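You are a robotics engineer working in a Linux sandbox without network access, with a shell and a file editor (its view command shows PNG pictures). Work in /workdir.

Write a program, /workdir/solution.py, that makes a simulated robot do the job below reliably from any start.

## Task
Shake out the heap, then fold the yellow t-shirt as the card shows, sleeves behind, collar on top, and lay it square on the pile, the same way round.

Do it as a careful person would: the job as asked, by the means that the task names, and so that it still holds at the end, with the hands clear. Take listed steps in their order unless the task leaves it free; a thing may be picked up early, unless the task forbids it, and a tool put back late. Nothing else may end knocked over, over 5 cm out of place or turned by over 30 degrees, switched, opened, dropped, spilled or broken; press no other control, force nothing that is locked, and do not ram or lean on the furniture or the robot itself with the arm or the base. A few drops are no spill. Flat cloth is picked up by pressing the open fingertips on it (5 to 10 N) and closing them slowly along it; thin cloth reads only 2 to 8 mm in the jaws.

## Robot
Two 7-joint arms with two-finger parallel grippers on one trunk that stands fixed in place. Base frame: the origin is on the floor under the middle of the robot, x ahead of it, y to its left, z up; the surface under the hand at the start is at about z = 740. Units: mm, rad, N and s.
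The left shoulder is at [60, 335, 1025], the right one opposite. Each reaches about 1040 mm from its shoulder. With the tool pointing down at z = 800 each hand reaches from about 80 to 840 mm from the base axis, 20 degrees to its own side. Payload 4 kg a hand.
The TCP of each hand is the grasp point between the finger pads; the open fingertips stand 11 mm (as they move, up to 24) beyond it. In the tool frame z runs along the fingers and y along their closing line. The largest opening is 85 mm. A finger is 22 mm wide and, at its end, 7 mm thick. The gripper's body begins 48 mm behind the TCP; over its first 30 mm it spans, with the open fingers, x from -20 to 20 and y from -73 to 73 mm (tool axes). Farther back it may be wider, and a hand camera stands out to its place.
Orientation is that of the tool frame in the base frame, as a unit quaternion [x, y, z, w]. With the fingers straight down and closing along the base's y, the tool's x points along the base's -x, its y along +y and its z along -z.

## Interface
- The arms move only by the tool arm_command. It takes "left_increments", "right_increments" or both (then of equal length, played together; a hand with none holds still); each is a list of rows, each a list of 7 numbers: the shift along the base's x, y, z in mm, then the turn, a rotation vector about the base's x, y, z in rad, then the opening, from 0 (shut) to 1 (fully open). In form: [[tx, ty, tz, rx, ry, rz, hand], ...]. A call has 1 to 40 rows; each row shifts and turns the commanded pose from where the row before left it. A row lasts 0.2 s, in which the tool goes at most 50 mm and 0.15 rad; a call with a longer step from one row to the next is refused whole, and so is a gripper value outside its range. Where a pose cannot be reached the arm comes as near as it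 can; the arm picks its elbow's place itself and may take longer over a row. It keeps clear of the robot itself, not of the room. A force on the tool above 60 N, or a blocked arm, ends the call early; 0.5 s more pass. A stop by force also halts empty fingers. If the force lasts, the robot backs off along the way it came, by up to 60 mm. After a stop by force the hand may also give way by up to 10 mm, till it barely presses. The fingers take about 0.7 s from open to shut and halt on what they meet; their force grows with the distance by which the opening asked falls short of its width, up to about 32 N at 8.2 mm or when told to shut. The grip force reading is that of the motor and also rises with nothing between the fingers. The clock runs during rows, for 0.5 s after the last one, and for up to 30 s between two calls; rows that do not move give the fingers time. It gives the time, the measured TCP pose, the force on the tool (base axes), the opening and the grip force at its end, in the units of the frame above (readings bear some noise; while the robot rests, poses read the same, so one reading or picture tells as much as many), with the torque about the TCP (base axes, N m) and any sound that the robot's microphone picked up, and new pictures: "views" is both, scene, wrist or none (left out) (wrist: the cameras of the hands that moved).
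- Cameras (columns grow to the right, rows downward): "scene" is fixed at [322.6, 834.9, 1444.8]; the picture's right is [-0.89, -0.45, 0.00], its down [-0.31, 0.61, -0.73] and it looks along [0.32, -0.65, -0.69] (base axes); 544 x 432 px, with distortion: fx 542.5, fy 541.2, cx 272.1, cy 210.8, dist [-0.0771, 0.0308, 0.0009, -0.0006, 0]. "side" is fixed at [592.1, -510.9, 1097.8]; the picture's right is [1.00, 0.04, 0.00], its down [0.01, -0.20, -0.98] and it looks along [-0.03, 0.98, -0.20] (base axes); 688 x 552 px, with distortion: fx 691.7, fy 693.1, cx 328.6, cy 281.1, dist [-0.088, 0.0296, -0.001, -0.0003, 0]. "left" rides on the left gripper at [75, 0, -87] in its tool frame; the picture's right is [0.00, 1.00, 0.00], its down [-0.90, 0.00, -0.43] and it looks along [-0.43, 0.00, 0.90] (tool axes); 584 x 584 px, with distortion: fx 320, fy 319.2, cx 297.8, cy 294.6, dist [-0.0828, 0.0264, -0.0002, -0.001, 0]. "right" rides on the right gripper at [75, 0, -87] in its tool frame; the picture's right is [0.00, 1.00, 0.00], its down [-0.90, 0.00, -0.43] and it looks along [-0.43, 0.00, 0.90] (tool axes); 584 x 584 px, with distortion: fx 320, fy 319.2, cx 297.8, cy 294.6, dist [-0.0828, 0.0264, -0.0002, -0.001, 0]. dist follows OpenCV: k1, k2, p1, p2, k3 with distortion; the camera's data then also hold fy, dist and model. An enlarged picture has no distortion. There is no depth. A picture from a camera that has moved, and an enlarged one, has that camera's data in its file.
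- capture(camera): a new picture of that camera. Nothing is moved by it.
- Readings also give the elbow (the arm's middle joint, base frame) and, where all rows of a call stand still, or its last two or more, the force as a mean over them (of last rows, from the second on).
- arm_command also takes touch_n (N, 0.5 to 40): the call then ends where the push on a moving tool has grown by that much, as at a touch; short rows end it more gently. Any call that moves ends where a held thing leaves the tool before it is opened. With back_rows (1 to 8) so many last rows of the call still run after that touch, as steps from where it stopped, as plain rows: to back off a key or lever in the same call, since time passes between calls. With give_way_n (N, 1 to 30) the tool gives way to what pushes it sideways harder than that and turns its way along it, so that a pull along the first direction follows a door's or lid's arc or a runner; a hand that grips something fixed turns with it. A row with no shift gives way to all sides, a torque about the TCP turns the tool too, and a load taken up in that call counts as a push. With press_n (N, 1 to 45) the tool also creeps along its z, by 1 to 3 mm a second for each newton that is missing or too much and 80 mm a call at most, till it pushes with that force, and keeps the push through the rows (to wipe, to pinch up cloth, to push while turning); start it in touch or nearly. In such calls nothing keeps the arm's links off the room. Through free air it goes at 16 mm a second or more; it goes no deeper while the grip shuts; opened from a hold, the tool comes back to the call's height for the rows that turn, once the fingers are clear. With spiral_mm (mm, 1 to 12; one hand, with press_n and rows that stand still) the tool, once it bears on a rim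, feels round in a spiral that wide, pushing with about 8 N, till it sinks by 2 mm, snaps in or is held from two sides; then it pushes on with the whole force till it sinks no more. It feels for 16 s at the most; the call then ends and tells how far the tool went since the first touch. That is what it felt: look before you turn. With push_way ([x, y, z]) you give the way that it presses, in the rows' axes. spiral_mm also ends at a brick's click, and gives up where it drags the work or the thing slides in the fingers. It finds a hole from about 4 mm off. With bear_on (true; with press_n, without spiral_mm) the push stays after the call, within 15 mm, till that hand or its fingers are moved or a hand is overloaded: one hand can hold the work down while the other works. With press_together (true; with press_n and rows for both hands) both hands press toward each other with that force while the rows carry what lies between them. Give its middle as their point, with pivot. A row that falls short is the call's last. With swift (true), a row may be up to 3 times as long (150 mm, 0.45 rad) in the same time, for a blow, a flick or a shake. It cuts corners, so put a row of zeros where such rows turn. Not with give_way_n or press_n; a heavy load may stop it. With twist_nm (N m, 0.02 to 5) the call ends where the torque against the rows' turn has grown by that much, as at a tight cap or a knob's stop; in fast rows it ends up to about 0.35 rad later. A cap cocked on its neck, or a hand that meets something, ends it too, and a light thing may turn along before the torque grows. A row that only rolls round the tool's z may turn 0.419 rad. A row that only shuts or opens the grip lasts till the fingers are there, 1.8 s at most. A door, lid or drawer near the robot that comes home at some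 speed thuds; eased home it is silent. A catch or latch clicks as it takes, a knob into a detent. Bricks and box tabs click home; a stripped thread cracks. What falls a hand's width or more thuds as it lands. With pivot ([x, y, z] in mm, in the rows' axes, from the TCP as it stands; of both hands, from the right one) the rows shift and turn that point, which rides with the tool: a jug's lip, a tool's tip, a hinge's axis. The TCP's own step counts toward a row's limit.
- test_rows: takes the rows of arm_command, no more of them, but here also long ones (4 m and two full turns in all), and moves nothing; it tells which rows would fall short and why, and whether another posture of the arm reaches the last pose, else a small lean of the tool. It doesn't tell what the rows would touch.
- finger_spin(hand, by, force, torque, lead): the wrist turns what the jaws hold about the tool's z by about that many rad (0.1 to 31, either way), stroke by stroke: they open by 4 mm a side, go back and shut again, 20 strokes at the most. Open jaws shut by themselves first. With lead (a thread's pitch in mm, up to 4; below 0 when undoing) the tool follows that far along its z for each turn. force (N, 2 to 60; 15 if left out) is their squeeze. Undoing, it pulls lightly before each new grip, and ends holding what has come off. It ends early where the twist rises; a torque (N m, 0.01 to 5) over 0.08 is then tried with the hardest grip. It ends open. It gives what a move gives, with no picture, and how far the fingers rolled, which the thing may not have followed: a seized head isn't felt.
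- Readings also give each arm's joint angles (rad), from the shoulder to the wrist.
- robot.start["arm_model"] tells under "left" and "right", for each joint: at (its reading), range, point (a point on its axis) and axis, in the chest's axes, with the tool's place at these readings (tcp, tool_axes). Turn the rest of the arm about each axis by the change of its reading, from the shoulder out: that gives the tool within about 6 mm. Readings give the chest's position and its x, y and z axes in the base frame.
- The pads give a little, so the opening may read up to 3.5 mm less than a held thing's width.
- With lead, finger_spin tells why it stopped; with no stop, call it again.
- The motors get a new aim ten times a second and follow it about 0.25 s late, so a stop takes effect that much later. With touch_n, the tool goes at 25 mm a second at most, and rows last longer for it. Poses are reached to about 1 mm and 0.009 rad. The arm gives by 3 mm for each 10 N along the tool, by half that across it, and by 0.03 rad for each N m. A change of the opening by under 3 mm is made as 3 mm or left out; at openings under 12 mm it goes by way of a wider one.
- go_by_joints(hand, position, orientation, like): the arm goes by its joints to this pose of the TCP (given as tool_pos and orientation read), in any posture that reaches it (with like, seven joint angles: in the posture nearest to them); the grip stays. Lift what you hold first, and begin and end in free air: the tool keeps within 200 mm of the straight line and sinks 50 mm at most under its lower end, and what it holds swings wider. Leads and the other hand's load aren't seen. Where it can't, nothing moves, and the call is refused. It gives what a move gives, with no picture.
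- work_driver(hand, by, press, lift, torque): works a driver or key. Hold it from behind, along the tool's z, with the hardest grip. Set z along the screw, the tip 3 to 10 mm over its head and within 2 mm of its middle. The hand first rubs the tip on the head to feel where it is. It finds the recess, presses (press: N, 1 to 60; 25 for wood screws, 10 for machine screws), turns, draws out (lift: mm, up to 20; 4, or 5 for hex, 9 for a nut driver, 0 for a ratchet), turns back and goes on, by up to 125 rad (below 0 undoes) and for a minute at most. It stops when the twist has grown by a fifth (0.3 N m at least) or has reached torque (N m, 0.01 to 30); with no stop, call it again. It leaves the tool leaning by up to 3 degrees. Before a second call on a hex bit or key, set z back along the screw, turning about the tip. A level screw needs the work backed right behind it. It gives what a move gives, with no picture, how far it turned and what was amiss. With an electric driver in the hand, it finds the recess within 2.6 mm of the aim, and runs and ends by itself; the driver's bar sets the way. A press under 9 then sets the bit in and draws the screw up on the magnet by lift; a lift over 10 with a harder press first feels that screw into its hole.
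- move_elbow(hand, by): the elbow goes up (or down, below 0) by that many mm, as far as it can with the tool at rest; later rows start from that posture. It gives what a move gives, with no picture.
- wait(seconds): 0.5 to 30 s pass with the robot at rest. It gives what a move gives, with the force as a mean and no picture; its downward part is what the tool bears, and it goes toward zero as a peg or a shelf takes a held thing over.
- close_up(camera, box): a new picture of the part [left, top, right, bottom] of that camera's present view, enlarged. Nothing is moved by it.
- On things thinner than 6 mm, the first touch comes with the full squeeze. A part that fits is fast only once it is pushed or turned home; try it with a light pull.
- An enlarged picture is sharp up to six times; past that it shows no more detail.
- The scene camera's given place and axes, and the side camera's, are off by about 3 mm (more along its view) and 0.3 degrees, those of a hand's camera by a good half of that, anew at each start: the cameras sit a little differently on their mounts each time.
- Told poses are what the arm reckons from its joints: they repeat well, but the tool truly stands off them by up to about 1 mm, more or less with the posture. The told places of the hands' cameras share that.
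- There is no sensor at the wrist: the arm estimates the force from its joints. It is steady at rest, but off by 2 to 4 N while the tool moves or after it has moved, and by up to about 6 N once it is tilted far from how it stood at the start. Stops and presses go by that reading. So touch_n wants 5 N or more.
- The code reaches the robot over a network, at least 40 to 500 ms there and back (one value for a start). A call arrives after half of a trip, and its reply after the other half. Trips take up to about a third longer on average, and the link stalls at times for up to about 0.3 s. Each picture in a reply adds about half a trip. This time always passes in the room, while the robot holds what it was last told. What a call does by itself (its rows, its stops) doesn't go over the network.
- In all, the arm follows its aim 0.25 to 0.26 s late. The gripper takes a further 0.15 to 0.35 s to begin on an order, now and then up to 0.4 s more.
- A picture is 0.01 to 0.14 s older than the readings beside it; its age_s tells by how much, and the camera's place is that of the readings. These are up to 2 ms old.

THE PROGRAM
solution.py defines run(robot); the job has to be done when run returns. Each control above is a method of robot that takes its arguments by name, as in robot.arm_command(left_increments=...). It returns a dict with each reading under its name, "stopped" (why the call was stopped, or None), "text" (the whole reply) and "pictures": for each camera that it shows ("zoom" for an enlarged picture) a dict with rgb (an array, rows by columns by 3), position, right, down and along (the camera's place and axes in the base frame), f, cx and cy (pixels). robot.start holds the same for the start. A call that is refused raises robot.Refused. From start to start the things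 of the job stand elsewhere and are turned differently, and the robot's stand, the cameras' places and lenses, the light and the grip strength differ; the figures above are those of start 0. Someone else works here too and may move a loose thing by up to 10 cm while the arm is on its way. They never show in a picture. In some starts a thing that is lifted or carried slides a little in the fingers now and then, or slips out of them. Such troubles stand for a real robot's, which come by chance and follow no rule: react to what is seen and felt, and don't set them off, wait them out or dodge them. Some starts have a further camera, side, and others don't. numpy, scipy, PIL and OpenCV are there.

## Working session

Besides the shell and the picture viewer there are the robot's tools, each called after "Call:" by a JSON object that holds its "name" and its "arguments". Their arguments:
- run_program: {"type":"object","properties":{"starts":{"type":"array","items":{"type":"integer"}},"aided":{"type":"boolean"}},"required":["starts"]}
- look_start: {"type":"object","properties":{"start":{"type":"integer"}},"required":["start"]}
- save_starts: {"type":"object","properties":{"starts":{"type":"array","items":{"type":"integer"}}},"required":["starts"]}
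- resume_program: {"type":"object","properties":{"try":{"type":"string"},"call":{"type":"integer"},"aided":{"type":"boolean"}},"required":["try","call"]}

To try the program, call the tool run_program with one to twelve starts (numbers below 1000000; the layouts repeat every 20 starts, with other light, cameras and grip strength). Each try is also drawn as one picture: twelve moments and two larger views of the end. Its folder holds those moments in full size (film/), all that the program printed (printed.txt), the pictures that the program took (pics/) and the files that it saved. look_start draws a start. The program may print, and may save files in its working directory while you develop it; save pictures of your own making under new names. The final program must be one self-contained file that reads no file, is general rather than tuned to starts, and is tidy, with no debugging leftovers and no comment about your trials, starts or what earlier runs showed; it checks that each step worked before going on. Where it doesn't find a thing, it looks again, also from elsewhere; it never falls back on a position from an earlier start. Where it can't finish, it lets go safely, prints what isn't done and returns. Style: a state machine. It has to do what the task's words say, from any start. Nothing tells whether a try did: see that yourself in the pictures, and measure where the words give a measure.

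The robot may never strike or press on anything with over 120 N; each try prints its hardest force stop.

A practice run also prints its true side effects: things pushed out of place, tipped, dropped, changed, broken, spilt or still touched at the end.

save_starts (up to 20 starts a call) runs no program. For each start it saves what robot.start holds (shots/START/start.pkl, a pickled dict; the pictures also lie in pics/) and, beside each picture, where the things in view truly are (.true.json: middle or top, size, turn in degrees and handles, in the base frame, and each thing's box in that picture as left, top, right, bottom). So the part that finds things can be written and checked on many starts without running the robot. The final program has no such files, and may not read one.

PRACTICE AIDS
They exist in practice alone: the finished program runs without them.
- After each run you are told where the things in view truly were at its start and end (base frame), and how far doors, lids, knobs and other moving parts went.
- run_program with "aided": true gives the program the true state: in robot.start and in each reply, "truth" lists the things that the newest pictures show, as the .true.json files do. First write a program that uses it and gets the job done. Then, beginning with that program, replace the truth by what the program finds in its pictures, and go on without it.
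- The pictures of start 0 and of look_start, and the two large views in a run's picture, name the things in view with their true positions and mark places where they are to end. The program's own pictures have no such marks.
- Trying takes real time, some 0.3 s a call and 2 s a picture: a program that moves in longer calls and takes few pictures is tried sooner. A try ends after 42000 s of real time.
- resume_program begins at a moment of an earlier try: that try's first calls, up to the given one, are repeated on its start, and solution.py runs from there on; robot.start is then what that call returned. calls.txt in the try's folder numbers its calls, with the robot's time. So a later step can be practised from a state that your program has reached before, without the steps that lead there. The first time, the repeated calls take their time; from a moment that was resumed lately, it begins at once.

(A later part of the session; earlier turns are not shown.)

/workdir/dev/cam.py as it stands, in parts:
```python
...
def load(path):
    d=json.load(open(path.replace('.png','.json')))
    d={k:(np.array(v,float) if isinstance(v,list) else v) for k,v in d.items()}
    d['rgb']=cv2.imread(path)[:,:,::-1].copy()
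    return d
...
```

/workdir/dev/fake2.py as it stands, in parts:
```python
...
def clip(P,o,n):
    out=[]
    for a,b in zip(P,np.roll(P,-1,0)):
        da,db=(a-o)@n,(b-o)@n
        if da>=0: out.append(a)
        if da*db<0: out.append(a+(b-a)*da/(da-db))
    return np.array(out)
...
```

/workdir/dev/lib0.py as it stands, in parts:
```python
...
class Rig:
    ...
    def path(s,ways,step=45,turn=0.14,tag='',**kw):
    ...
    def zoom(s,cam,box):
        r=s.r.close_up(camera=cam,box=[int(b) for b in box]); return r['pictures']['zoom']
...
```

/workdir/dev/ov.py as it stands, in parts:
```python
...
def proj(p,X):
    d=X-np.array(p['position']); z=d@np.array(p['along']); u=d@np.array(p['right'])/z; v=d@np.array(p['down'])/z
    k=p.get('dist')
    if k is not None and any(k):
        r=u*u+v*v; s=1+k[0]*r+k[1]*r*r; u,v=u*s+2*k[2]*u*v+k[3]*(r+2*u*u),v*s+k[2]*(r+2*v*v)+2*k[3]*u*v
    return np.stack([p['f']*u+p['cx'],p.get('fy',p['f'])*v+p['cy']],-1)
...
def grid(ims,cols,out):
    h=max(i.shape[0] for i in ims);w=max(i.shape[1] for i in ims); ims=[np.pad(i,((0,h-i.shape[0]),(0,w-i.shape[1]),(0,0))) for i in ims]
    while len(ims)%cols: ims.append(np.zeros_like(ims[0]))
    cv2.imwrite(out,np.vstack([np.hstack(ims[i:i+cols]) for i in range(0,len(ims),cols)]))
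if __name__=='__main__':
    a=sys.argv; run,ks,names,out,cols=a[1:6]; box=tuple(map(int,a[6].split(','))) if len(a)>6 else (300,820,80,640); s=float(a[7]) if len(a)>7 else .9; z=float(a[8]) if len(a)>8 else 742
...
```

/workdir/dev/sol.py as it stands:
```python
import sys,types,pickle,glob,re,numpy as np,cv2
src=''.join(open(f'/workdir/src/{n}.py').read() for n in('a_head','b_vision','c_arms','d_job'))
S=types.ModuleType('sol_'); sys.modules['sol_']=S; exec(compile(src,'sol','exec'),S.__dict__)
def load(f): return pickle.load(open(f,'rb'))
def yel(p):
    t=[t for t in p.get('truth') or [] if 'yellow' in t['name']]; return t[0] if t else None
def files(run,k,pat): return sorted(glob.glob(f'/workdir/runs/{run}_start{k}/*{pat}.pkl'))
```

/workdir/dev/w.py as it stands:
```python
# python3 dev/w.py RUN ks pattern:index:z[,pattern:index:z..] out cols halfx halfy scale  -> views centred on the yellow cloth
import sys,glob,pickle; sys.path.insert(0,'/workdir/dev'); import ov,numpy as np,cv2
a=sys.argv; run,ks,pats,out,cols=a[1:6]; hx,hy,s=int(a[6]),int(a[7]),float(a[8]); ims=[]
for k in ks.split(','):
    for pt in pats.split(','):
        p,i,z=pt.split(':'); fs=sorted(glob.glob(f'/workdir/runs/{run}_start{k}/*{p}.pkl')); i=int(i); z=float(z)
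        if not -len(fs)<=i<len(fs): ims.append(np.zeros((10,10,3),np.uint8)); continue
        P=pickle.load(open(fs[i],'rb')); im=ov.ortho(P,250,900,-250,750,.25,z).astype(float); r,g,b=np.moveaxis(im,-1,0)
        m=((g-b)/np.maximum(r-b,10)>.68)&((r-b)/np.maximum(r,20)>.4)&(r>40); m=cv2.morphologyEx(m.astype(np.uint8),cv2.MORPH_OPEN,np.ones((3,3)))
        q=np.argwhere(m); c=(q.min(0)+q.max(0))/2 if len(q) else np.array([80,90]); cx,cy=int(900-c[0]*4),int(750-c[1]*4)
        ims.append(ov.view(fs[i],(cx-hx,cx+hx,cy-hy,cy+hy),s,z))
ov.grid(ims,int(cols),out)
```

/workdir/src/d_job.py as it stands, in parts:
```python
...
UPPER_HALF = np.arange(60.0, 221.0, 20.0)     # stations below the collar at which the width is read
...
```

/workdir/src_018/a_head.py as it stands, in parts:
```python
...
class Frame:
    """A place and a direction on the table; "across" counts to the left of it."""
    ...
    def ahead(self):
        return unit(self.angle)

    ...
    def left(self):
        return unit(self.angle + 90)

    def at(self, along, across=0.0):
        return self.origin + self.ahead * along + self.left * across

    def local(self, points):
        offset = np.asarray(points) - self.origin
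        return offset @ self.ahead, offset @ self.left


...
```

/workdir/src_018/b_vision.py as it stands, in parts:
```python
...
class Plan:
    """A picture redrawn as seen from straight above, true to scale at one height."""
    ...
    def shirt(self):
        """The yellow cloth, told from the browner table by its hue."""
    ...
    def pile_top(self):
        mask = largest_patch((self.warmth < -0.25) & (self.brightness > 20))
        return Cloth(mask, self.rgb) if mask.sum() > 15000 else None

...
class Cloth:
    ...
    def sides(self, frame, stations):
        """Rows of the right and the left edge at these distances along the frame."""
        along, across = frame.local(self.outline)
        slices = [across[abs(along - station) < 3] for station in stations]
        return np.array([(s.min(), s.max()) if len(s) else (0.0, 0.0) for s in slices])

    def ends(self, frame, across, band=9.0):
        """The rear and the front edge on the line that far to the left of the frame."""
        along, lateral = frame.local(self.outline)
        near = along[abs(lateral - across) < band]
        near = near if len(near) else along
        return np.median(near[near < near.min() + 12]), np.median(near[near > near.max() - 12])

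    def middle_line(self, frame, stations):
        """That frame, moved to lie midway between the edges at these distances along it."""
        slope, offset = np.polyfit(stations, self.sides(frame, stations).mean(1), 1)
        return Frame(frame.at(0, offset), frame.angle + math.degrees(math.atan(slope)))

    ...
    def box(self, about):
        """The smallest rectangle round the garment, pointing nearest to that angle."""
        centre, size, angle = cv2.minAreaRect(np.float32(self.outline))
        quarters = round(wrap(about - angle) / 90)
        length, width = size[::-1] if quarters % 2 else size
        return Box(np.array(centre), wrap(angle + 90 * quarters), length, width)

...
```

View /workdir/out/a.png

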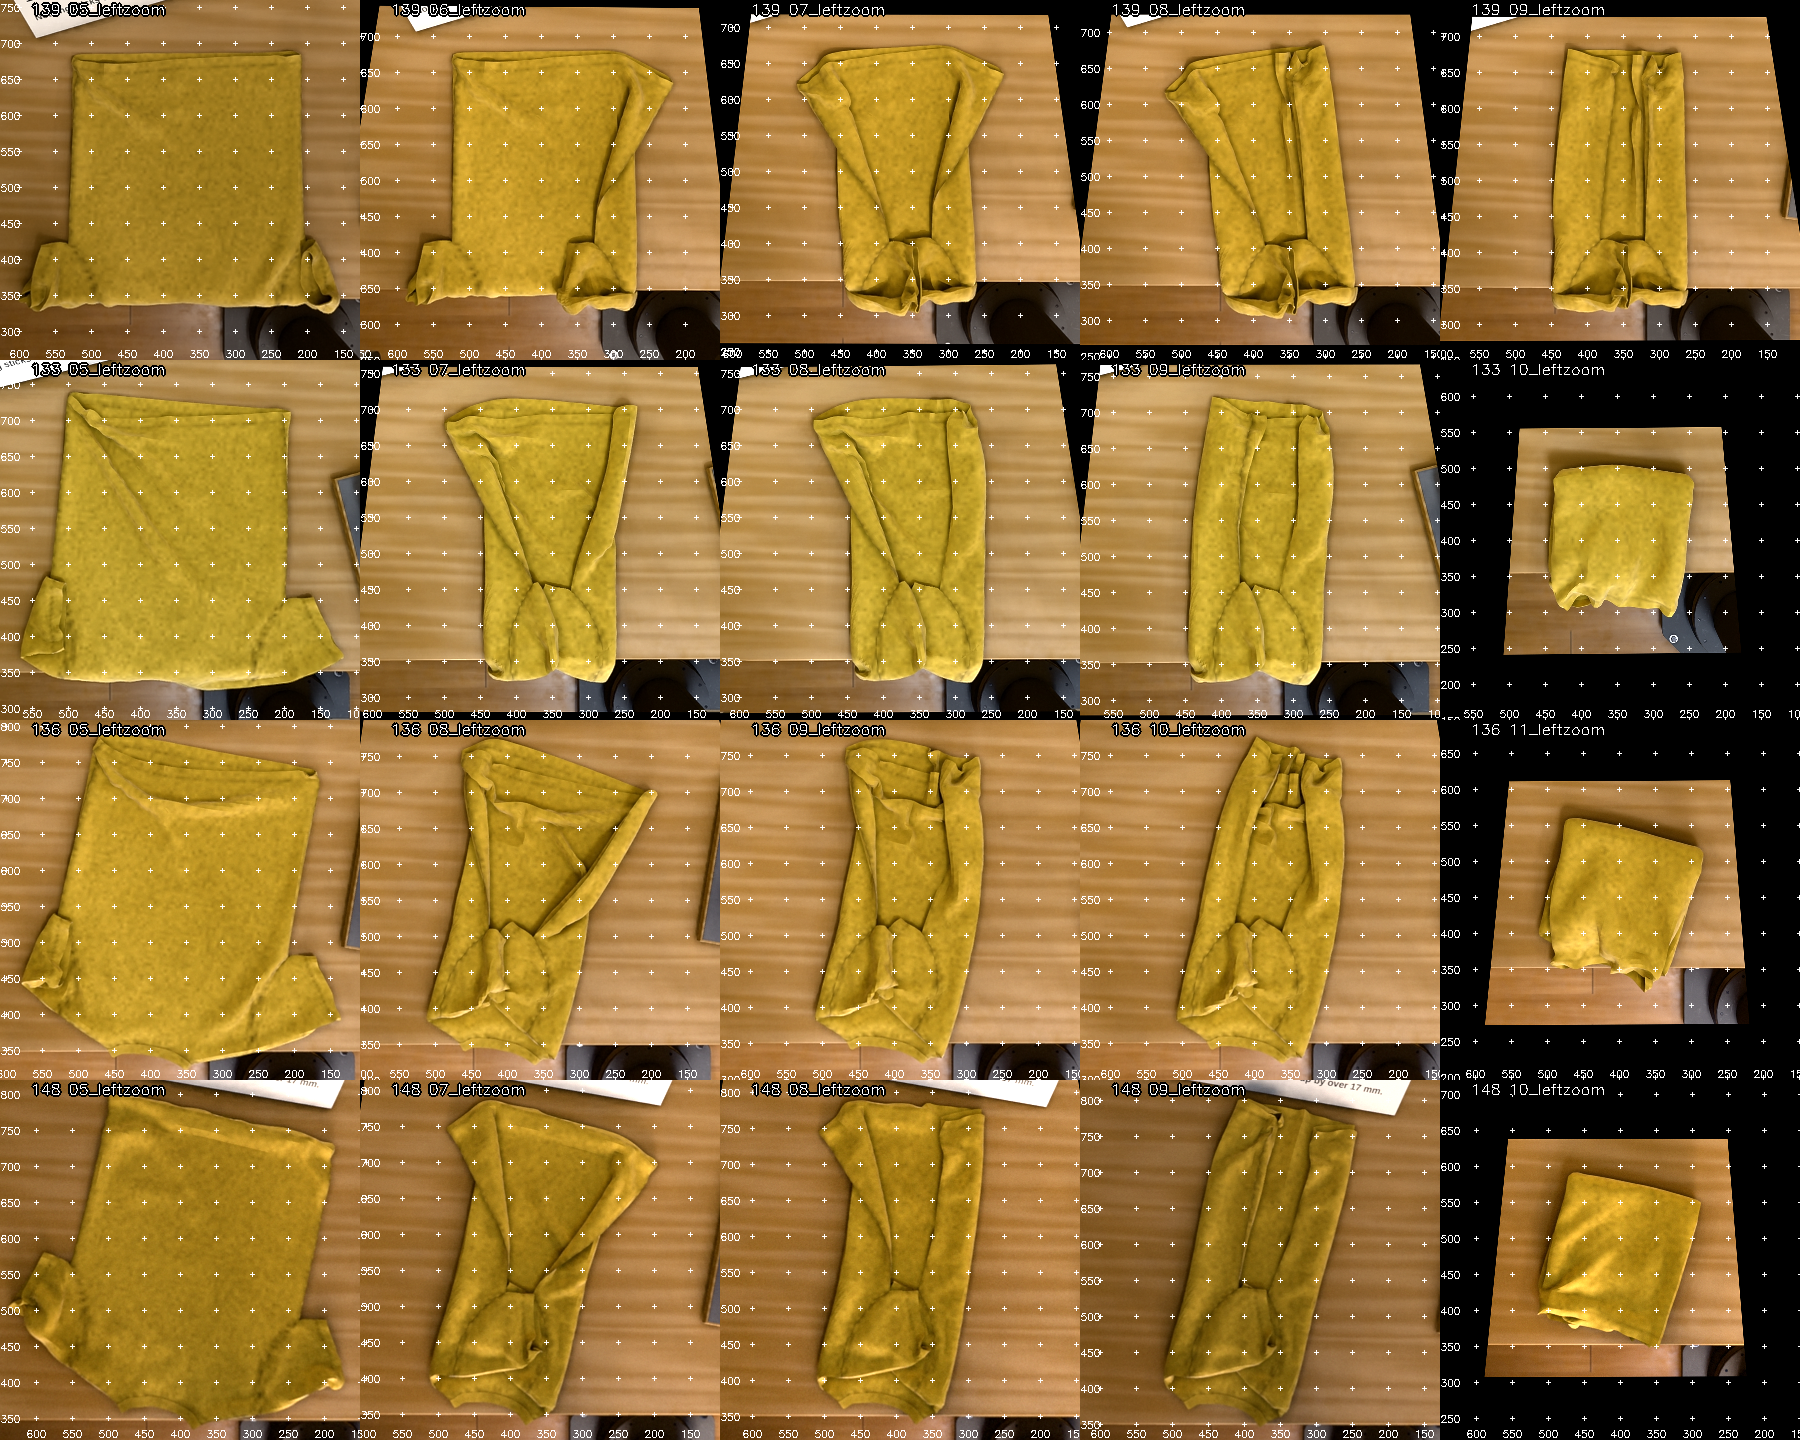

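```bash
cd /workdir; python3 dev/w.py 018 132,133,134,135,136,137,138,140,141,144,148 "rightzoom:-1:812" out/b.png 4 150 150 1.45; python3 - <<'EOF'
import glob,re
rows=[]
for d in sorted(glob.glob('/workdir/runs/01[24567]_start*')):
    t=open(d+'/log.txt').read(); k=int(d.split('start')[1])
    s=re.findall(r'strip top \(\[(\d+), (\d+)\], ([-\d.]+)\)',t); f=re.findall(r'final \(\[.*?\], [-\d.]+, (\d+), (\d+)\) \[(.*?)\] ([-\d.]+)',t); e=re.search(r'edge ([\d.]+)',t); pl=re.search(r'place (.*)',t)
    if s and 'FORCED' not in t: rows.append((float(e[1])-int(s[0][0]),d.split('/')[-1][:3],k,k%20,s[0][2],pl[1],f[0] if f else None))
for r in sorted(rows,reverse=True)[:26]: print(*r)
EOF
```

```text
88.0 014 99 19 1.5 ([706, 370], 0.0) None
80.0 016 124 4 0.2 ([720, 370], 0.0) ('219', '182', '-7.  8.', '11.3')
71.0 015 104 4 1.3 ([726, 370], 0.0) None
71.0 012 44 4 1.8 ([730, 385], 2.0) None
61.0 014 84 4 -2.9 ([730, 380], 0.0) None
48.0 016 131 11 -3.2 ([753, 324], -2.0) ('225', '181', '-3. -6.', '1.2')
47.0 015 117 17 -6.5 ([753, 328], -4.0) None
46.0 014 98 18 -2.6 ([748, 324], -2.0) None
44.0 015 103 3 -11.4 ([740, 395], -12.0) None
44.0 015 100 0 -6.3 ([748, 332], -6.0) None
43.0 014 80 0 -3.5 ([753, 342], -6.0) None
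41.0 015 113 13 -4.9 ([744, 349], -4.0) None
40.0 014 91 11 -0.1 ([748, 318], -4.0) None
40.0 014 89 9 -8.8 ([767, 290], -6.0) None
36.0 016 120 0 -9.8 ([751, 332], -6.0) ('228', '177', '-1.  1.', '0.3')
35.0 015 115 15 -3.6 ([757, 318], -4.0) None
33.0 016 123 3 -12.7 ([742, 395], -12.0) ('220', '190', ' 2. -3.', '3.9')
32.0 012 40 0 1.8 ([762, 380], 0.0) None
31.0 016 121 1 -14.7 ([749, 422], -18.0) ('228', '196', ' 2. -1.', '1.2')
31.0 015 116 16 -10.2 ([775, 326], -10.0) None
26.0 016 130 10 -10.8 ([753, 346], -8.0) ('223', '184', ' 0. -4.', '3.7')
26.0 012 59 19 16.0 ([721, 410], 8.0) None
25.0 014 87 7 -14.6 ([756, 411], -18.0) None
24.0 015 114 14 -7.3 ([765, 301], -6.0) None
20.0 016 129 9 -11.9 ([768, 291], -6.0) ('218', '174', '-3. -4.', '-2.3')
15.0 015 107 7 -18.9 ([758, 411], -18.0) None
```

View /workdir/out/b.png

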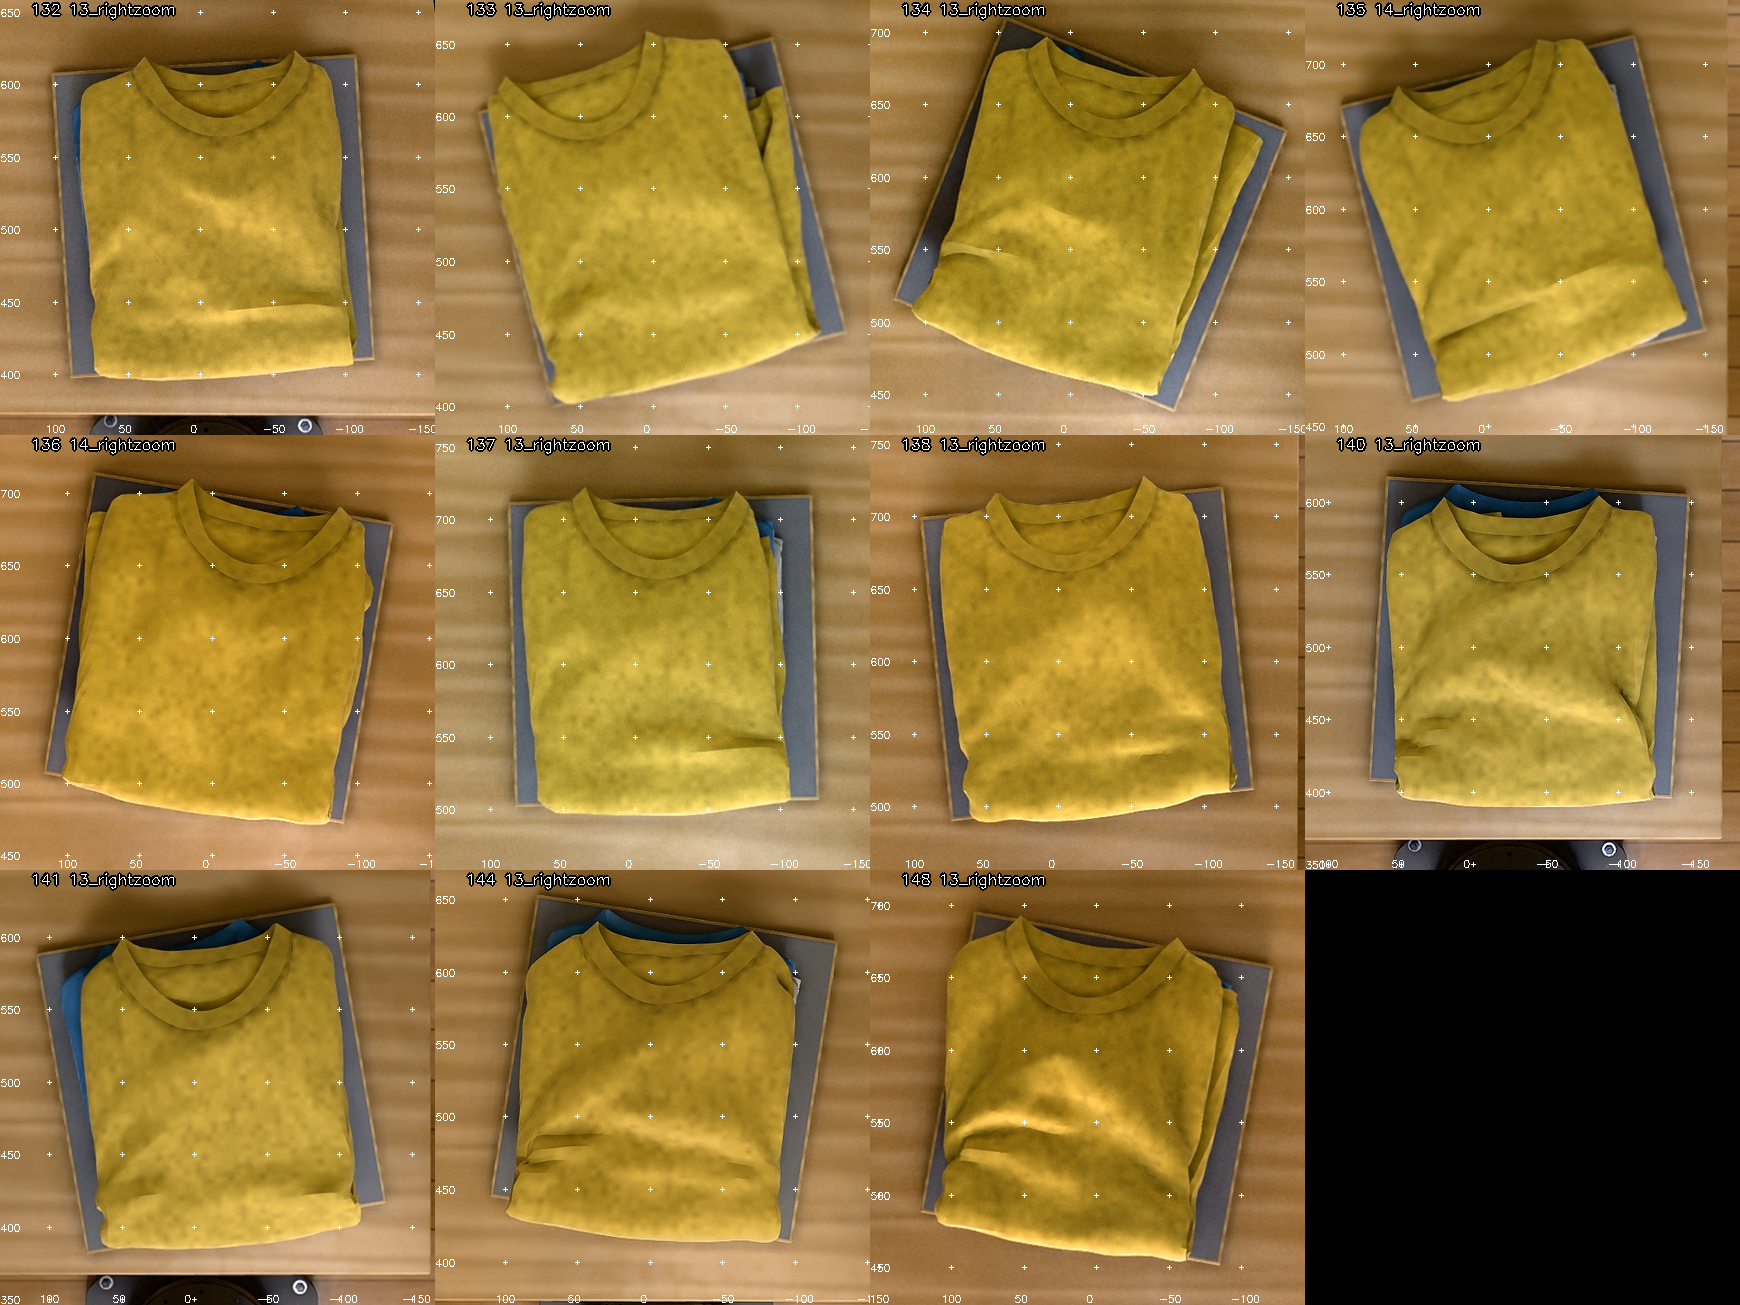

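```bash
cd /workdir; diff <(cat src_016/*.py) <(cat src/*.py) | grep -E "HEM_|landing|place = top" ; cat dev/t_skew.py; python3 dev/w.py 016 120,121,122,123,124,125,126,127,128,129,130,131 "inspect_rightzoom:0:812" out/b.png 6 135 135 1.2
```

```text
<     HEM_HALF, HEM_BEND, HEM_ASKEW = 225.0, 15.0, 8.0
>     HEM_HALF, HEM_BEND, HEM_ASKEW, HEM_ASIDE = 225.0, 15.0, 7.0, 5.0
<             place = top.at(landing + side * self.HEM_ASKEW / 2, side * (self.STRIP_SPACING / 2 - 1))
>             place = top.at(landing + side * self.HEM_ASKEW / 2,
>                            self.HEM_ASIDE + side * (self.STRIP_SPACING / 2 - 1))
>             if top.local(arms.pose["left"][:2])[0] > landing + 120:
>         if abs(hem - self.HEM_HALF - fold) > 45 or width > FOLDED_WIDTH + 45:
import sys; sys.path.insert(0,'/workdir/dev')
from sol import *
run,ks=sys.argv[1:3]
for k in ks.split(','):
    log=open(f'/workdir/runs/{run}_start{k}/log.txt').read(); m=list(re.finditer(r'strip top \(\[(\d+), (\d+)\], ([-\d.]+)\).*\n\s+targets (.*)',log))
    if not m: continue
    x,y,a=map(float,m[-1].groups()[:3]); F=S.Frame(np.array([x,y]),a); T=eval(m[-1].group(4)); g=np.array(F.local(np.array([T['left'][:2],T['right'][:2]]))).T
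    fs=sorted(glob.glob(f'/workdir/runs/{run}_start{k}/*leftzoom.pkl')); i=max(j for j,f in enumerate(fs) if 'fold_hem' in f)
    c=S.Plan(load(fs[i]),756).shirt(); st=np.arange(-60,61,15.); sl,of=np.polyfit(st,[c.ends(F,s)[1] for s in st],1)
    ax=c.middle_line(F,of-np.arange(20.0,171.0,10.0))
    m=list(re.finditer(r'targets (.*)\n\[turn_over',log)); G=eval(m[-1].group(1)) if m else None
    print(k,'grips',g.round().astype(int).tolist(),'dAlong',round(g[0,0]-g[1,0]),'mid',round(g[:,1].mean()),'leans',[round(np.hypot(*T[h][4:])) for h in T],'yaw',[round(T[h][3]-a-90) for h in T],f'fold {of:.0f} skew {-np.degrees(sl):.1f} axis {ax.angle-a:.1f} off {F.local(ax.at(200))[1]:.0f}')
```

View /workdir/out/b.png

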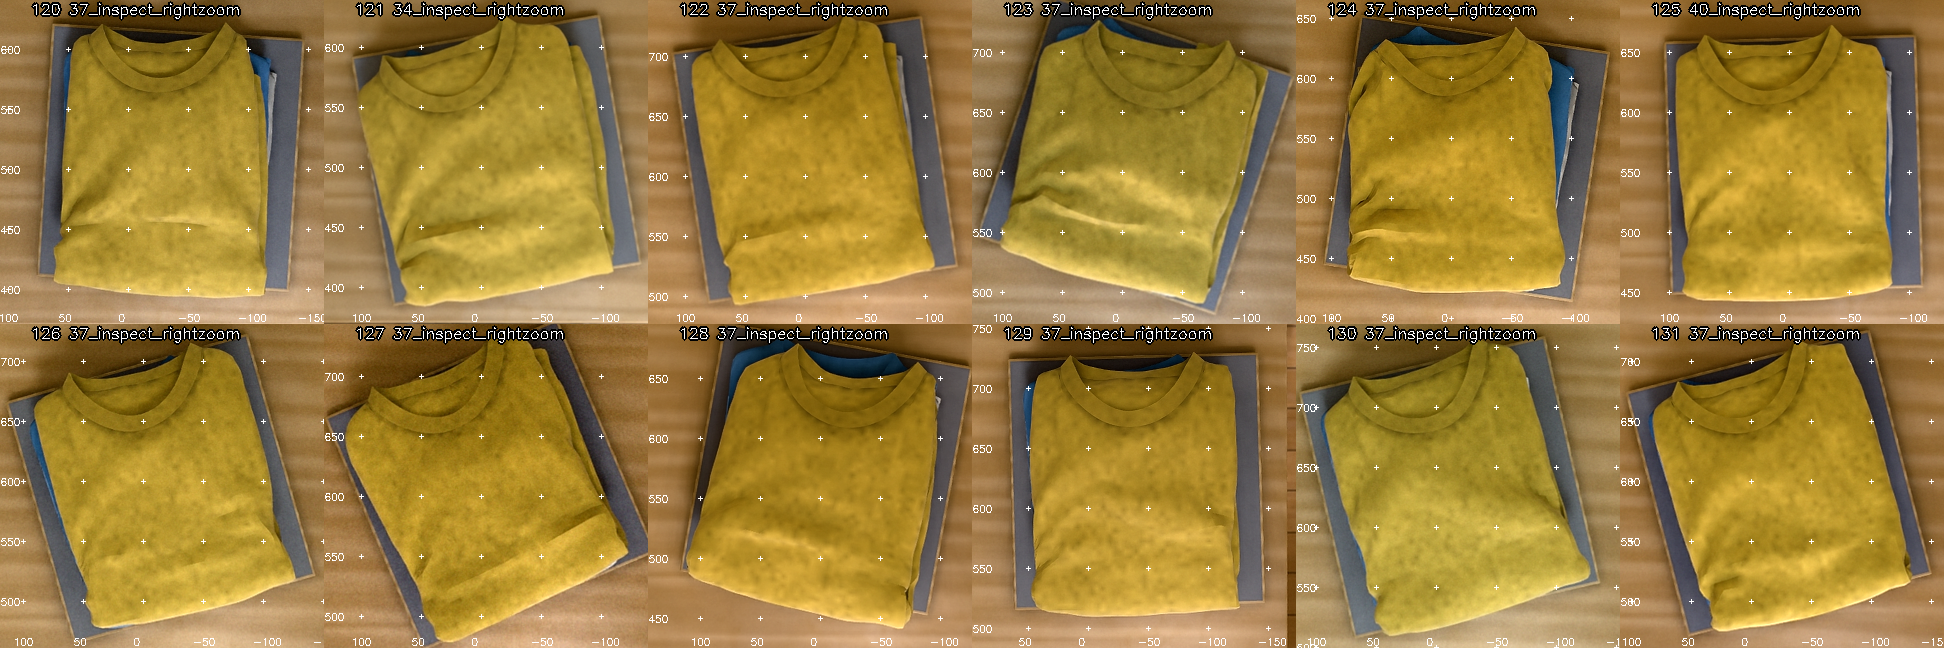

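```bash
cd /workdir; cat > dev/t_fan.py <<'EOF'
# python3 dev/t_fan.py RUN:ks[,..] out : strip, packet, in the strip's upper-half frame, and the final in the pile's frame
import sys; sys.path.insert(0,'/workdir/dev')
from sol import *
import ov,os
def stages(run,k):
    d=f'/workdir/runs/{run}_start{k}'; key=lambda f:int(os.path.basename(f).split('_')[0])
    L=sorted(glob.glob(d+'/*leftzoom.pkl'),key=key); R=sorted(glob.glob(d+'/*rightzoom.pkl'),key=key)
    R2=[f for f in R if key(f)>key(L[-1])]
    return L[-2],L[-1],R2[1],R2[2]
def strip_frame(c,edge=347):
    b=c.box(0); F=S.Frame(b.origin,b.angle); hem=c.ends(F,0,40)[1]; F=S.Frame(F.at(hem-435),F.angle)
    return c.middle_line(F,S.UPPER_HALF[F.origin[0]+S.UPPER_HALF>edge+5])
def warp(p,F,a0,a1,w,z,s):
    al=a1-np.arange(int((a1-a0)*s))/s; ac=w-np.arange(int(2*w*s))/s; A,C=np.meshgrid(al,ac,indexing='ij')
    X=np.dstack([F.origin[0]+A*F.ahead[0]+C*F.left[0],F.origin[1]+A*F.ahead[1]+C*F.left[1],A*0+z]); m=ov.proj(p,X).astype(np.float32)
    im=cv2.remap(np.uint8(p['rgb']),m[...,0],m[...,1],cv2.INTER_CUBIC)[...,::-1]; im=np.clip(im*(225/np.percentile(im[...,1:],98)),0,255).astype(np.uint8).copy()
    for c in(-90,0,90):
        for a in range(0,im.shape[0],12): im[a:a+4,int((w-c)*s)]=(255,0,0)
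    return im
if __name__=='__main__':
    ims=[]; s=.85
    for spec in sys.argv[1].split('/'):
        run,ks=spec.split(':')
        for k in ks.split(','):
            st,pk,pl,fin=map(load,stages(run,k)); c=S.Plan(st,742).shirt(); F=strip_frame(c)
            top=S.Plan(pl,790).pile_top(); P=top.box(0)
            im=np.vstack([warp(st,F,-15,455,120,746,s),warp(pk,F,-15,250,120,756,s),warp(fin,P,-135,135,120,812,s)]); cv2.putText(im,k,(5,15),0,.6,(255,255,255),2); ims.append(im)
    ov.grid(ims,int(sys.argv[3]),sys.argv[2])
EOF
python3 dev/t_fan.py 018:133,134,148,137,140,138,144,141,132,135,136 out/a.png 11
```

```text
(no output)
```

View /workdir/out/a.png

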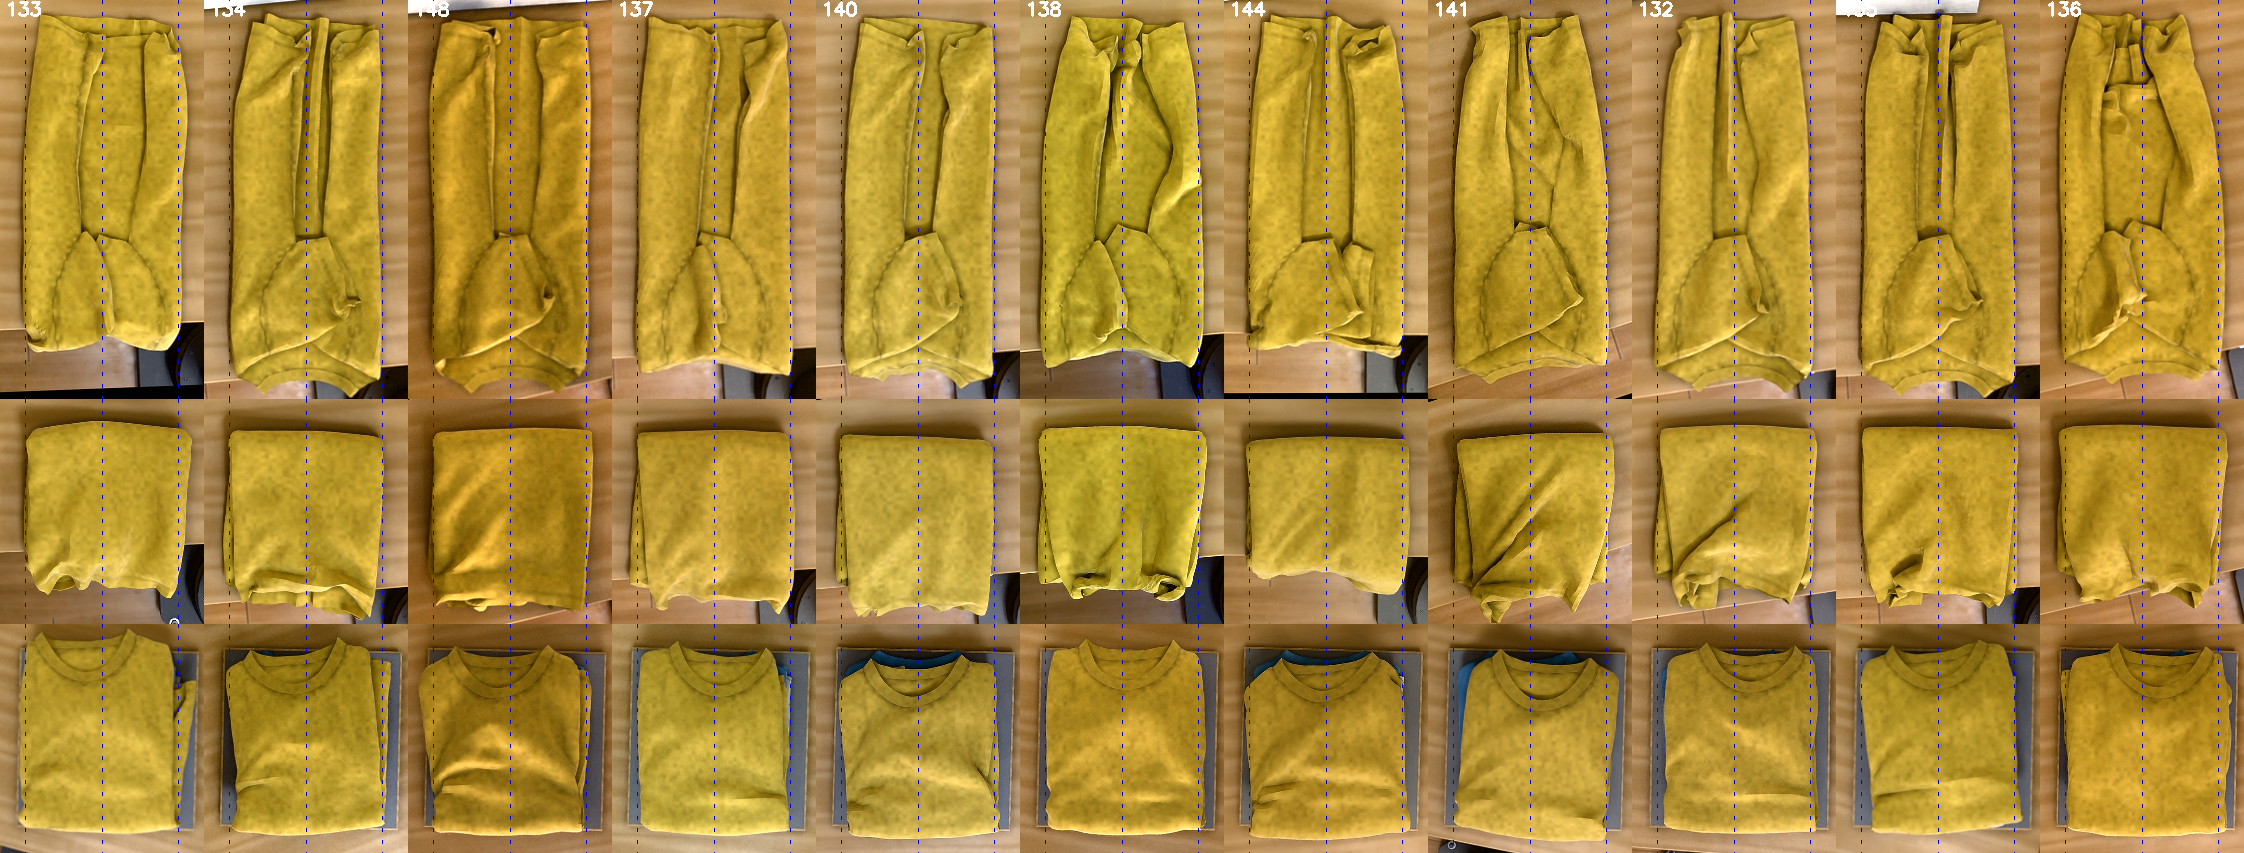

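```bash
cd /workdir; cat > dev/t_fan2.py <<'EOF'
from t_fan import *
rows=[]
for d in sorted(glob.glob('/workdir/runs/01[45]_start*')+glob.glob('/workdir/runs/017_start8')+glob.glob('/workdir/runs/017_start10')+glob.glob('/workdir/runs/0[2-9]*_start*')+glob.glob('/workdir/runs/019_start*')):
    run,k=os.path.basename(d).split('_start')
    try: st,pk,pl,fin=map(load,stages(run,k))
    except Exception as e: continue
    if yel(st) is None or yel(fin) is None: continue
    c=S.Plan(st,742).shirt(); F=strip_frame(c); P=S.Plan(pl,790).pile_top().box(0); cf=S.Plan(fin,812).shirt(); cp=S.Plan(pk,754).shirt()
    if cf is None: continue
    g=lambda p,F:(np.array(F.local(np.array(yel(p)['own_corners'])[:2,:2])).T,np.array(F.local(np.array(yel(p)['neck'])[:2])))
    hs,ns=g(st,F); hp,np_=g(pk,F); hf,nf=g(fin,P)
    e=c.sides(F,[400]).ravel(); off=hs[:,1].mean()-e.mean()   # corners' mean relative to the outline
    s=np.arange(-60,61,15.); sl,of=np.polyfit(s,[cp.ends(F,x)[1] for x in s],1)
    log=open(d+'/log.txt').read(); m=list(re.finditer(r'targets (.*)\n\[turn_over',log)); G=eval(m[-1].group(1))
    foldmid=cf.sides(P,[-85]).mean()
    r=dict(name=f'{run}:{k}',hemR=e[0],hemL=e[1],neck=ns[1],mid=c.sides(F,[220]).mean(),foldskew=np.degrees(sl),table=hp[:,1].mean()-off,
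      leanR=np.hypot(*G['right'][4:]),fin_hem=hf[:,1].mean()-off-foldmid,fin_neck=nf[1]-ns[1]-foldmid,short=nf[0]-hf[:,0].mean(),short0=hp[:,0].mean()-np_[0],pile=P.angle,ang=F.angle)
    r['fan']=r['fin_hem']-r['fin_neck']; rows.append(r)
K=list(rows[0]); print(*K)
for r in sorted(rows,key=lambda r:r['fan']): print(r['name'],*[f'{r[k]:5.0f}' if k!='foldskew' else f'{r[k]:5.1f}' for k in K[1:]])
A={k:np.array([r[k] for r in rows]) for k in K[1:]}
print('mean',*[f'{A[k].mean():5.1f}' for k in K[1:]]); print('sd  ',*[f'{A[k].std():5.1f}' for k in K[1:]]); print('corr',*[f"{np.corrcoef(A[k],A['fan'])[0,1]:5.2f}" for k in K[1:]])
pickle.dump(rows,open('/workdir/out/fan.pkl','wb'))
EOF
cd dev; python3 t_fan2.py; grep -h -E "^VAR" exp10.py exp11.py | cut -c1-900; grep -E "HEM_HALF,|PACKET_|CORNER_TURN," ../src_014/d_job.py ../src_015/d_job.py | grep " = " | grep -v self | cut -c1-150
```

```text
name hemR hemL neck mid foldskew table leanR fin_hem fin_neck short short0 pile ang fan
017:8   -34    86    -5     0  -2.9   -10    20   -13    23   -21   -23    -9   -15   -36
017:10   -80    79   -10     0  -5.0    10    20    -6     4    47    21    14    -9   -10
mean -56.8  82.4  -7.4   0.4  -3.9  -0.4  20.0  -9.6  13.6  13.2  -0.8   2.5 -11.9 -23.2
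sd    23.1   3.3   2.4   0.1   1.0  10.0   0.4   3.7   9.1  34.2  21.9  11.4   3.3  12.7
corr -1.00 -1.00 -1.00 -1.00 -1.00  1.00  1.00  1.00 -1.00  1.00  1.00  1.00  1.00  1.00
VAR={ # layout: overrides
VAR={ # layout: overrides
../src_014/d_job.py:    PACKET_GRIP, PACKET_SPACING = (56.0, 16.0), 110.0
../src_014/d_job.py:    CORNER_TURN, CORNER_OVER, CORNER_SHORT = 45.0, {-1: 12.0, 1: 12.0}, 16.0
../src_014/d_job.py:    PACKET_TILTS, PACKET_TOE = (-15.0, 20.0), 12.0
../src_015/d_job.py:    PACKET_GRIP, PACKET_SPACING = (56.0, 16.0), 110.0
../src_015/d_job.py:    CORNER_TURN, CORNER_OVER, CORNER_SHORT = 45.0, {-1: 12.0, 1: 12.0}, 16.0
../src_015/d_job.py:    PACKET_TILTS, PACKET_TOE = (-15.0, 20.0), 12.0
```

```bash
cd /workdir; ls runs/015_start100 | grep -v -E "_left.pkl|_right.pkl" | tr '\n' ' '; echo; ls runs/014_start80 | grep -v -E "_left.pkl|_right.pkl" | tr '\n' ' '; echo; grep -A14 "^VAR" dev/exp10.py | cut -c1-200; grep -A14 "^VAR" dev/exp11.py | cut -c1-200; diff src_014/d_job.py src_016/d_job.py | grep -E "^[<>]" | grep -E "HEM|PILE|PACKET|CORNER" | cut -c1-170
```

```text
04_survey_rightzoom.pkl 06_survey_rightzoom.pkl 09_assess_leftzoom.pkl 12_assess_leftzoom.pkl 15_assess_leftzoom.pkl 19_fold_sleeve_leftzoom.pkl 22_fold_sleeve_leftzoom.pkl 25_fold_corner_leftzoom.pkl 28_look_leftzoom.pkl 31_fold_corner_leftzoom.pkl 34_fold_hem_leftzoom.pkl 37_turn_over_rightzoom.pkl 39_turn_over_rightzoom.pkl calls.txt log.txt printed.txt solution.py 
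04_survey_rightzoom.pkl 06_survey_rightzoom.pkl 09_assess_leftzoom.pkl 12_assess_leftzoom.pkl 15_assess_leftzoom.pkl 19_fold_sleeve_leftzoom.pkl 22_fold_sleeve_leftzoom.pkl 25_fold_corner_leftzoom.pkl 28_look_leftzoom.pkl 31_fold_corner_leftzoom.pkl 34_fold_hem_leftzoom.pkl 37_turn_over_rightzoom.pkl 39_turn_over_rightzoom.pkl calls.txt log.txt printed.txt solution.py 
VAR={ # layout: overrides
 0:dict(SIDE_SLANT=.10),
 2:dict(PILE_LEAN=30),
 7:dict(SIDE_SLANT=.10,PILE_LEAN=30),
 8:dict(PILE_BOW=0,PILE_LEAN=20),
 12:dict(PILE_DIP=35),
 1:dict(),
 5:dict(SIDE_SLANT=.10,PILE_RELEASE=(26,40,4)),
 9:dict(PILE_BOW=0,PILE_LEAN=30),
 11:dict(SIDE_SLANT=.10,PILE_DIP=35,PILE_LEAN=20),
 18:dict(PILE_RELEASE=(34,34,0)),
 19:dict(PILE_BOW=0),
 4:dict(PILE_LEAN=0,PILE_RELEASE=(26,40,4)),
}
class Exp(Job):
VAR={ # layout: overrides
 2:dict(PILE_RELEASE=RA,AGAIN=1),
 4:dict(PILE_RELEASE=RB,AGAIN=1),
 7:dict(PILE_RELEASE=RC),
 0:dict(PILE_RELEASE=RB),
 3:dict(PILE_RELEASE=RC,AGAIN=1),
 14:dict(PILE_RELEASE=RB),
 15:dict(PILE_RELEASE=RA),
 6:dict(PILE_RELEASE=RA),
 10:dict(PILE_RELEASE=RB,AGAIN=1),
 13:dict(PILE_RELEASE=RC,AGAIN=1),
 16:dict(PILE_RELEASE=RA,AGAIN=1),
 17:dict(PILE_RELEASE=RC),
}
class Exp(Job):
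>     PILE_GRIP = (36.0, 10.0)         # shallow, so as not to catch the shirt below
<     HEM_FOLD, HEM_BEND = 218.0, 15.0
>     HEM_HALF, HEM_BEND, HEM_ASKEW = 225.0, 15.0, 8.0
<     PILE_LEAN, PILE_FAR, PILE_DIP, PILE_BOW, PILE_NEAR = 10.0, 150.0, 20.0, 30.0, -121.0
<     PILE_RELEASE = (26.0, 30.0, 4.0)
>     PILE_LEAN, PILE_FAR, PILE_DIP, PILE_BOW, PILE_NEAR = 10.0, 150.0, 20.0, 30.0, -115.0
>     PILE_ASIDE = -3.0
>     PILE_RELEASE = (56.0, 36.0, 34.0, 0.0)
>         landing = hem - 2 * self.HEM_HALF + self.HEM_BEND + inset + opening / 2
<             place = top.at(2 * self.HEM_FOLD - held_at + self.HEM_BEND, side * (self.STRIP_SPACING / 2 - 1))
>             place = top.at(landing + side * self.HEM_ASKEW / 2, side * (self.STRIP_SPACING / 2 - 1))
<         points = sorted(self.cloth.grip_points(axis, inset, self.PACKET_SPACING), key=lambda p: -p[1])
<                    for hand, point, tilt in zip(HANDS, points, self.PACKET_TILTS)}
<         opening, inset = self.PACKET_GRIP
<         axis, targets = self.take_fold(self.top, level, self.PACKET_GRIP, 1.0 if arms.misses else 4.0)
>         left, right = sorted(self.cloth.grip_points(axis, inset, self.PACKET_SPACING), key=lambda p: -p[1])
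>                    for hand, point, tilt in zip(HANDS, (left, right), self.PACKET_TILTS)}
<                    Way(over(grip, -70, high, 0)), Way(over(pile, self.PILE_FAR, high, 0), step=35))
>         pile = Frame(self.pile.at(0, self.PILE_ASIDE), self.pile.angle)
>                    Way(over(start, 70 * collar, high, 0)), Way(over(pile, self.PILE_FAR, high, 0), step=35))
<         height, sweep, rise = self.PILE_RELEASE
>         opening, height, sweep, rise = self.PILE_RELEASE
>         return self.lay_on_pile(self.top, TABLE + 8, self.PACKET_GRIP, 1.0 if self.arms.misses else 4.0)
>         return self.lay_on_pile(self.cloth.box(self.pile.angle + 180), self.pile_top + 10, self.PILE_GRIP)
```

```bash
cd /workdir/dev; python3 - <<'EOF'
s=open('t_fan.py').read()
s=s.replace("    return L[-2],L[-1],R2[1],R2[2]","""    def on_pile(f):
        c=S.Plan(load(f),812).shirt(); return c is not None and c.middle[1]<100
    return L[-2],L[-1],R[1],next(f for f in R2 if on_pile(f))""")
open('t_fan.py','w').write(s)
s=open('t_fan2.py').read()
s=s.replace("+glob.glob('/workdir/runs/017_start8')+glob.glob('/workdir/runs/017_start10')","")
open('t_fan2.py','w').write(s)
EOF
python3 t_fan2.py
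```

```text
Traceback (most recent call last):
  File "/workdir/dev/t_fan2.py", line 19, in <module>
    K=list(rows[0]); print(*K)
           ~~~~^^^
IndexError: list index out of range
```

```bash
cd /workdir/dev; python3 - <<'EOF'
from t_fan import *
for f in sorted(glob.glob('/workdir/runs/015_start100/*zoom.pkl')):
    p=load(f); t=yel(p); c=S.Plan(p,812).shirt(); print(os.path.basename(f),t is not None,None if c is None else c.middle.round())
EOF
tail -12 ../runs/015_start100/log.txt | cut -c1-220
```

```text
04_survey_rightzoom.pkl True None
06_survey_rightzoom.pkl True None
09_assess_leftzoom.pkl True [567. 431.]
12_assess_leftzoom.pkl True [538. 399.]
15_assess_leftzoom.pkl True [524. 360.]
19_fold_sleeve_leftzoom.pkl True [534. 391.]
22_fold_sleeve_leftzoom.pkl True [540. 353.]
25_fold_corner_leftzoom.pkl True [533. 364.]
28_look_leftzoom.pkl True [534. 365.]
31_fold_corner_leftzoom.pkl True [532. 357.]
34_fold_hem_leftzoom.pkl True [430. 363.]
37_turn_over_rightzoom.pkl True None
39_turn_over_rightzoom.pkl True None
[turn_over.lay_on_pile.pinch] #96 t=233 real=4732 l:[502,409,751] F[1,2,4] w56.5 g0 J[-0.5,0.8,-0.2,1.7,-0.2,0.8,-0.9] r:[489,299,750] F[-1,1,0] w56.1 g0 J[1.0,1.1,0.2,0.9,-0.5,0.9,0.8]
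[turn_over.lay_on_pile.pinch] #97 t=237 real=4904 l:[501,409,753] F[-2,2,7] w8.8 g36 J[-0.5,0.8,-0.2,1.7,-0.2,0.8,-0.9] r:[488,302,752] F[-2,2,7] w7.6 g29 J[1.0,1.1,0.2,0.9,-0.5,0.9,0.8]
[turn_over.lay_on_pile] #98 t=243 real=5164 l:[663,14,1018] F[0,-2,0] w8.8 g35 J[0.2,0.9,-0.2,0.7,-0.3,1.5,-1.8] r:[658,-96,1012] F[0,5,-2] w7.1 g28 J[0.2,0.7,0.2,1.0,-0.7,1.4,1.6]
[turn_over.lay_on_pile] #99 t=248 real=5353 l:[440,25,830] F[1,0,2] w8.8 g35 J[0.5,0.5,-0.2,2.0,-0.2,0.4,-1.9] r:[434,-88,823] F[-1,2,0] w7.1 g28 J[0.4,0.4,0.0,2.2,-0.8,0.3,1.9]
[turn_over.lay_on_pile.let_go] #103 t=254 real=5577 l:[414,25,931] F[0,-1,2] w29.6 g0 J[0.5,0.3,-0.1,1.9,-0.2,0.6,-2.0] r:[407,-87,922] F[1,0,-1] w30.4 g0 J[0.6,0.2,0.2,2.1,-0.5,0.6,1.5]
     pile ([511, -29], -2.4, 216, 182) 799.8
[inspect.look_on_pile] #104 t=256 real=5588 l:[601,399,998] F[-1,-1,2] w85.3 g0 J[-0.2,0.6,-0.0,1.1,0.0,1.4,-0.7]
[inspect.look_on_pile.view_pile] #105 t=260 real=5601 r:[452,-32,1121] F[-1,0,-3] w85.3 g0 J[1.2,0.4,0.9,1.1,-0.3,1.6,-0.4]
     truth 44_inspect_rightzoom {'corners': [[599, -108, 805], [601, 33, 804], [401, 55, 827], [396, -118, 808]], 'top_z': 833.0, 'own_corners': [[609, 3, 812], [602, -87, 812], [487, -1, 809], [498, -91, 806]], 'lies_op
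     neckline 1.0 -2
[inspect.view_pile] #108 t=263 real=5616 r:[452,-122,1120] F[-2,2,-1] w85.3 g0 J[1.2,0.3,0.9,1.3,-0.2,1.5,-0.3]
     truth 46_inspect_rightzoom {'corners': [[599, -108, 805], [601, 33, 804], [401, 55, 827], [396, -118, 808]], 'top_z': 833.0, 'own_corners': [[609, 3, 812], [602, -87, 812], [487, -1, 809], [498, -91, 806]], 'lies_op
```

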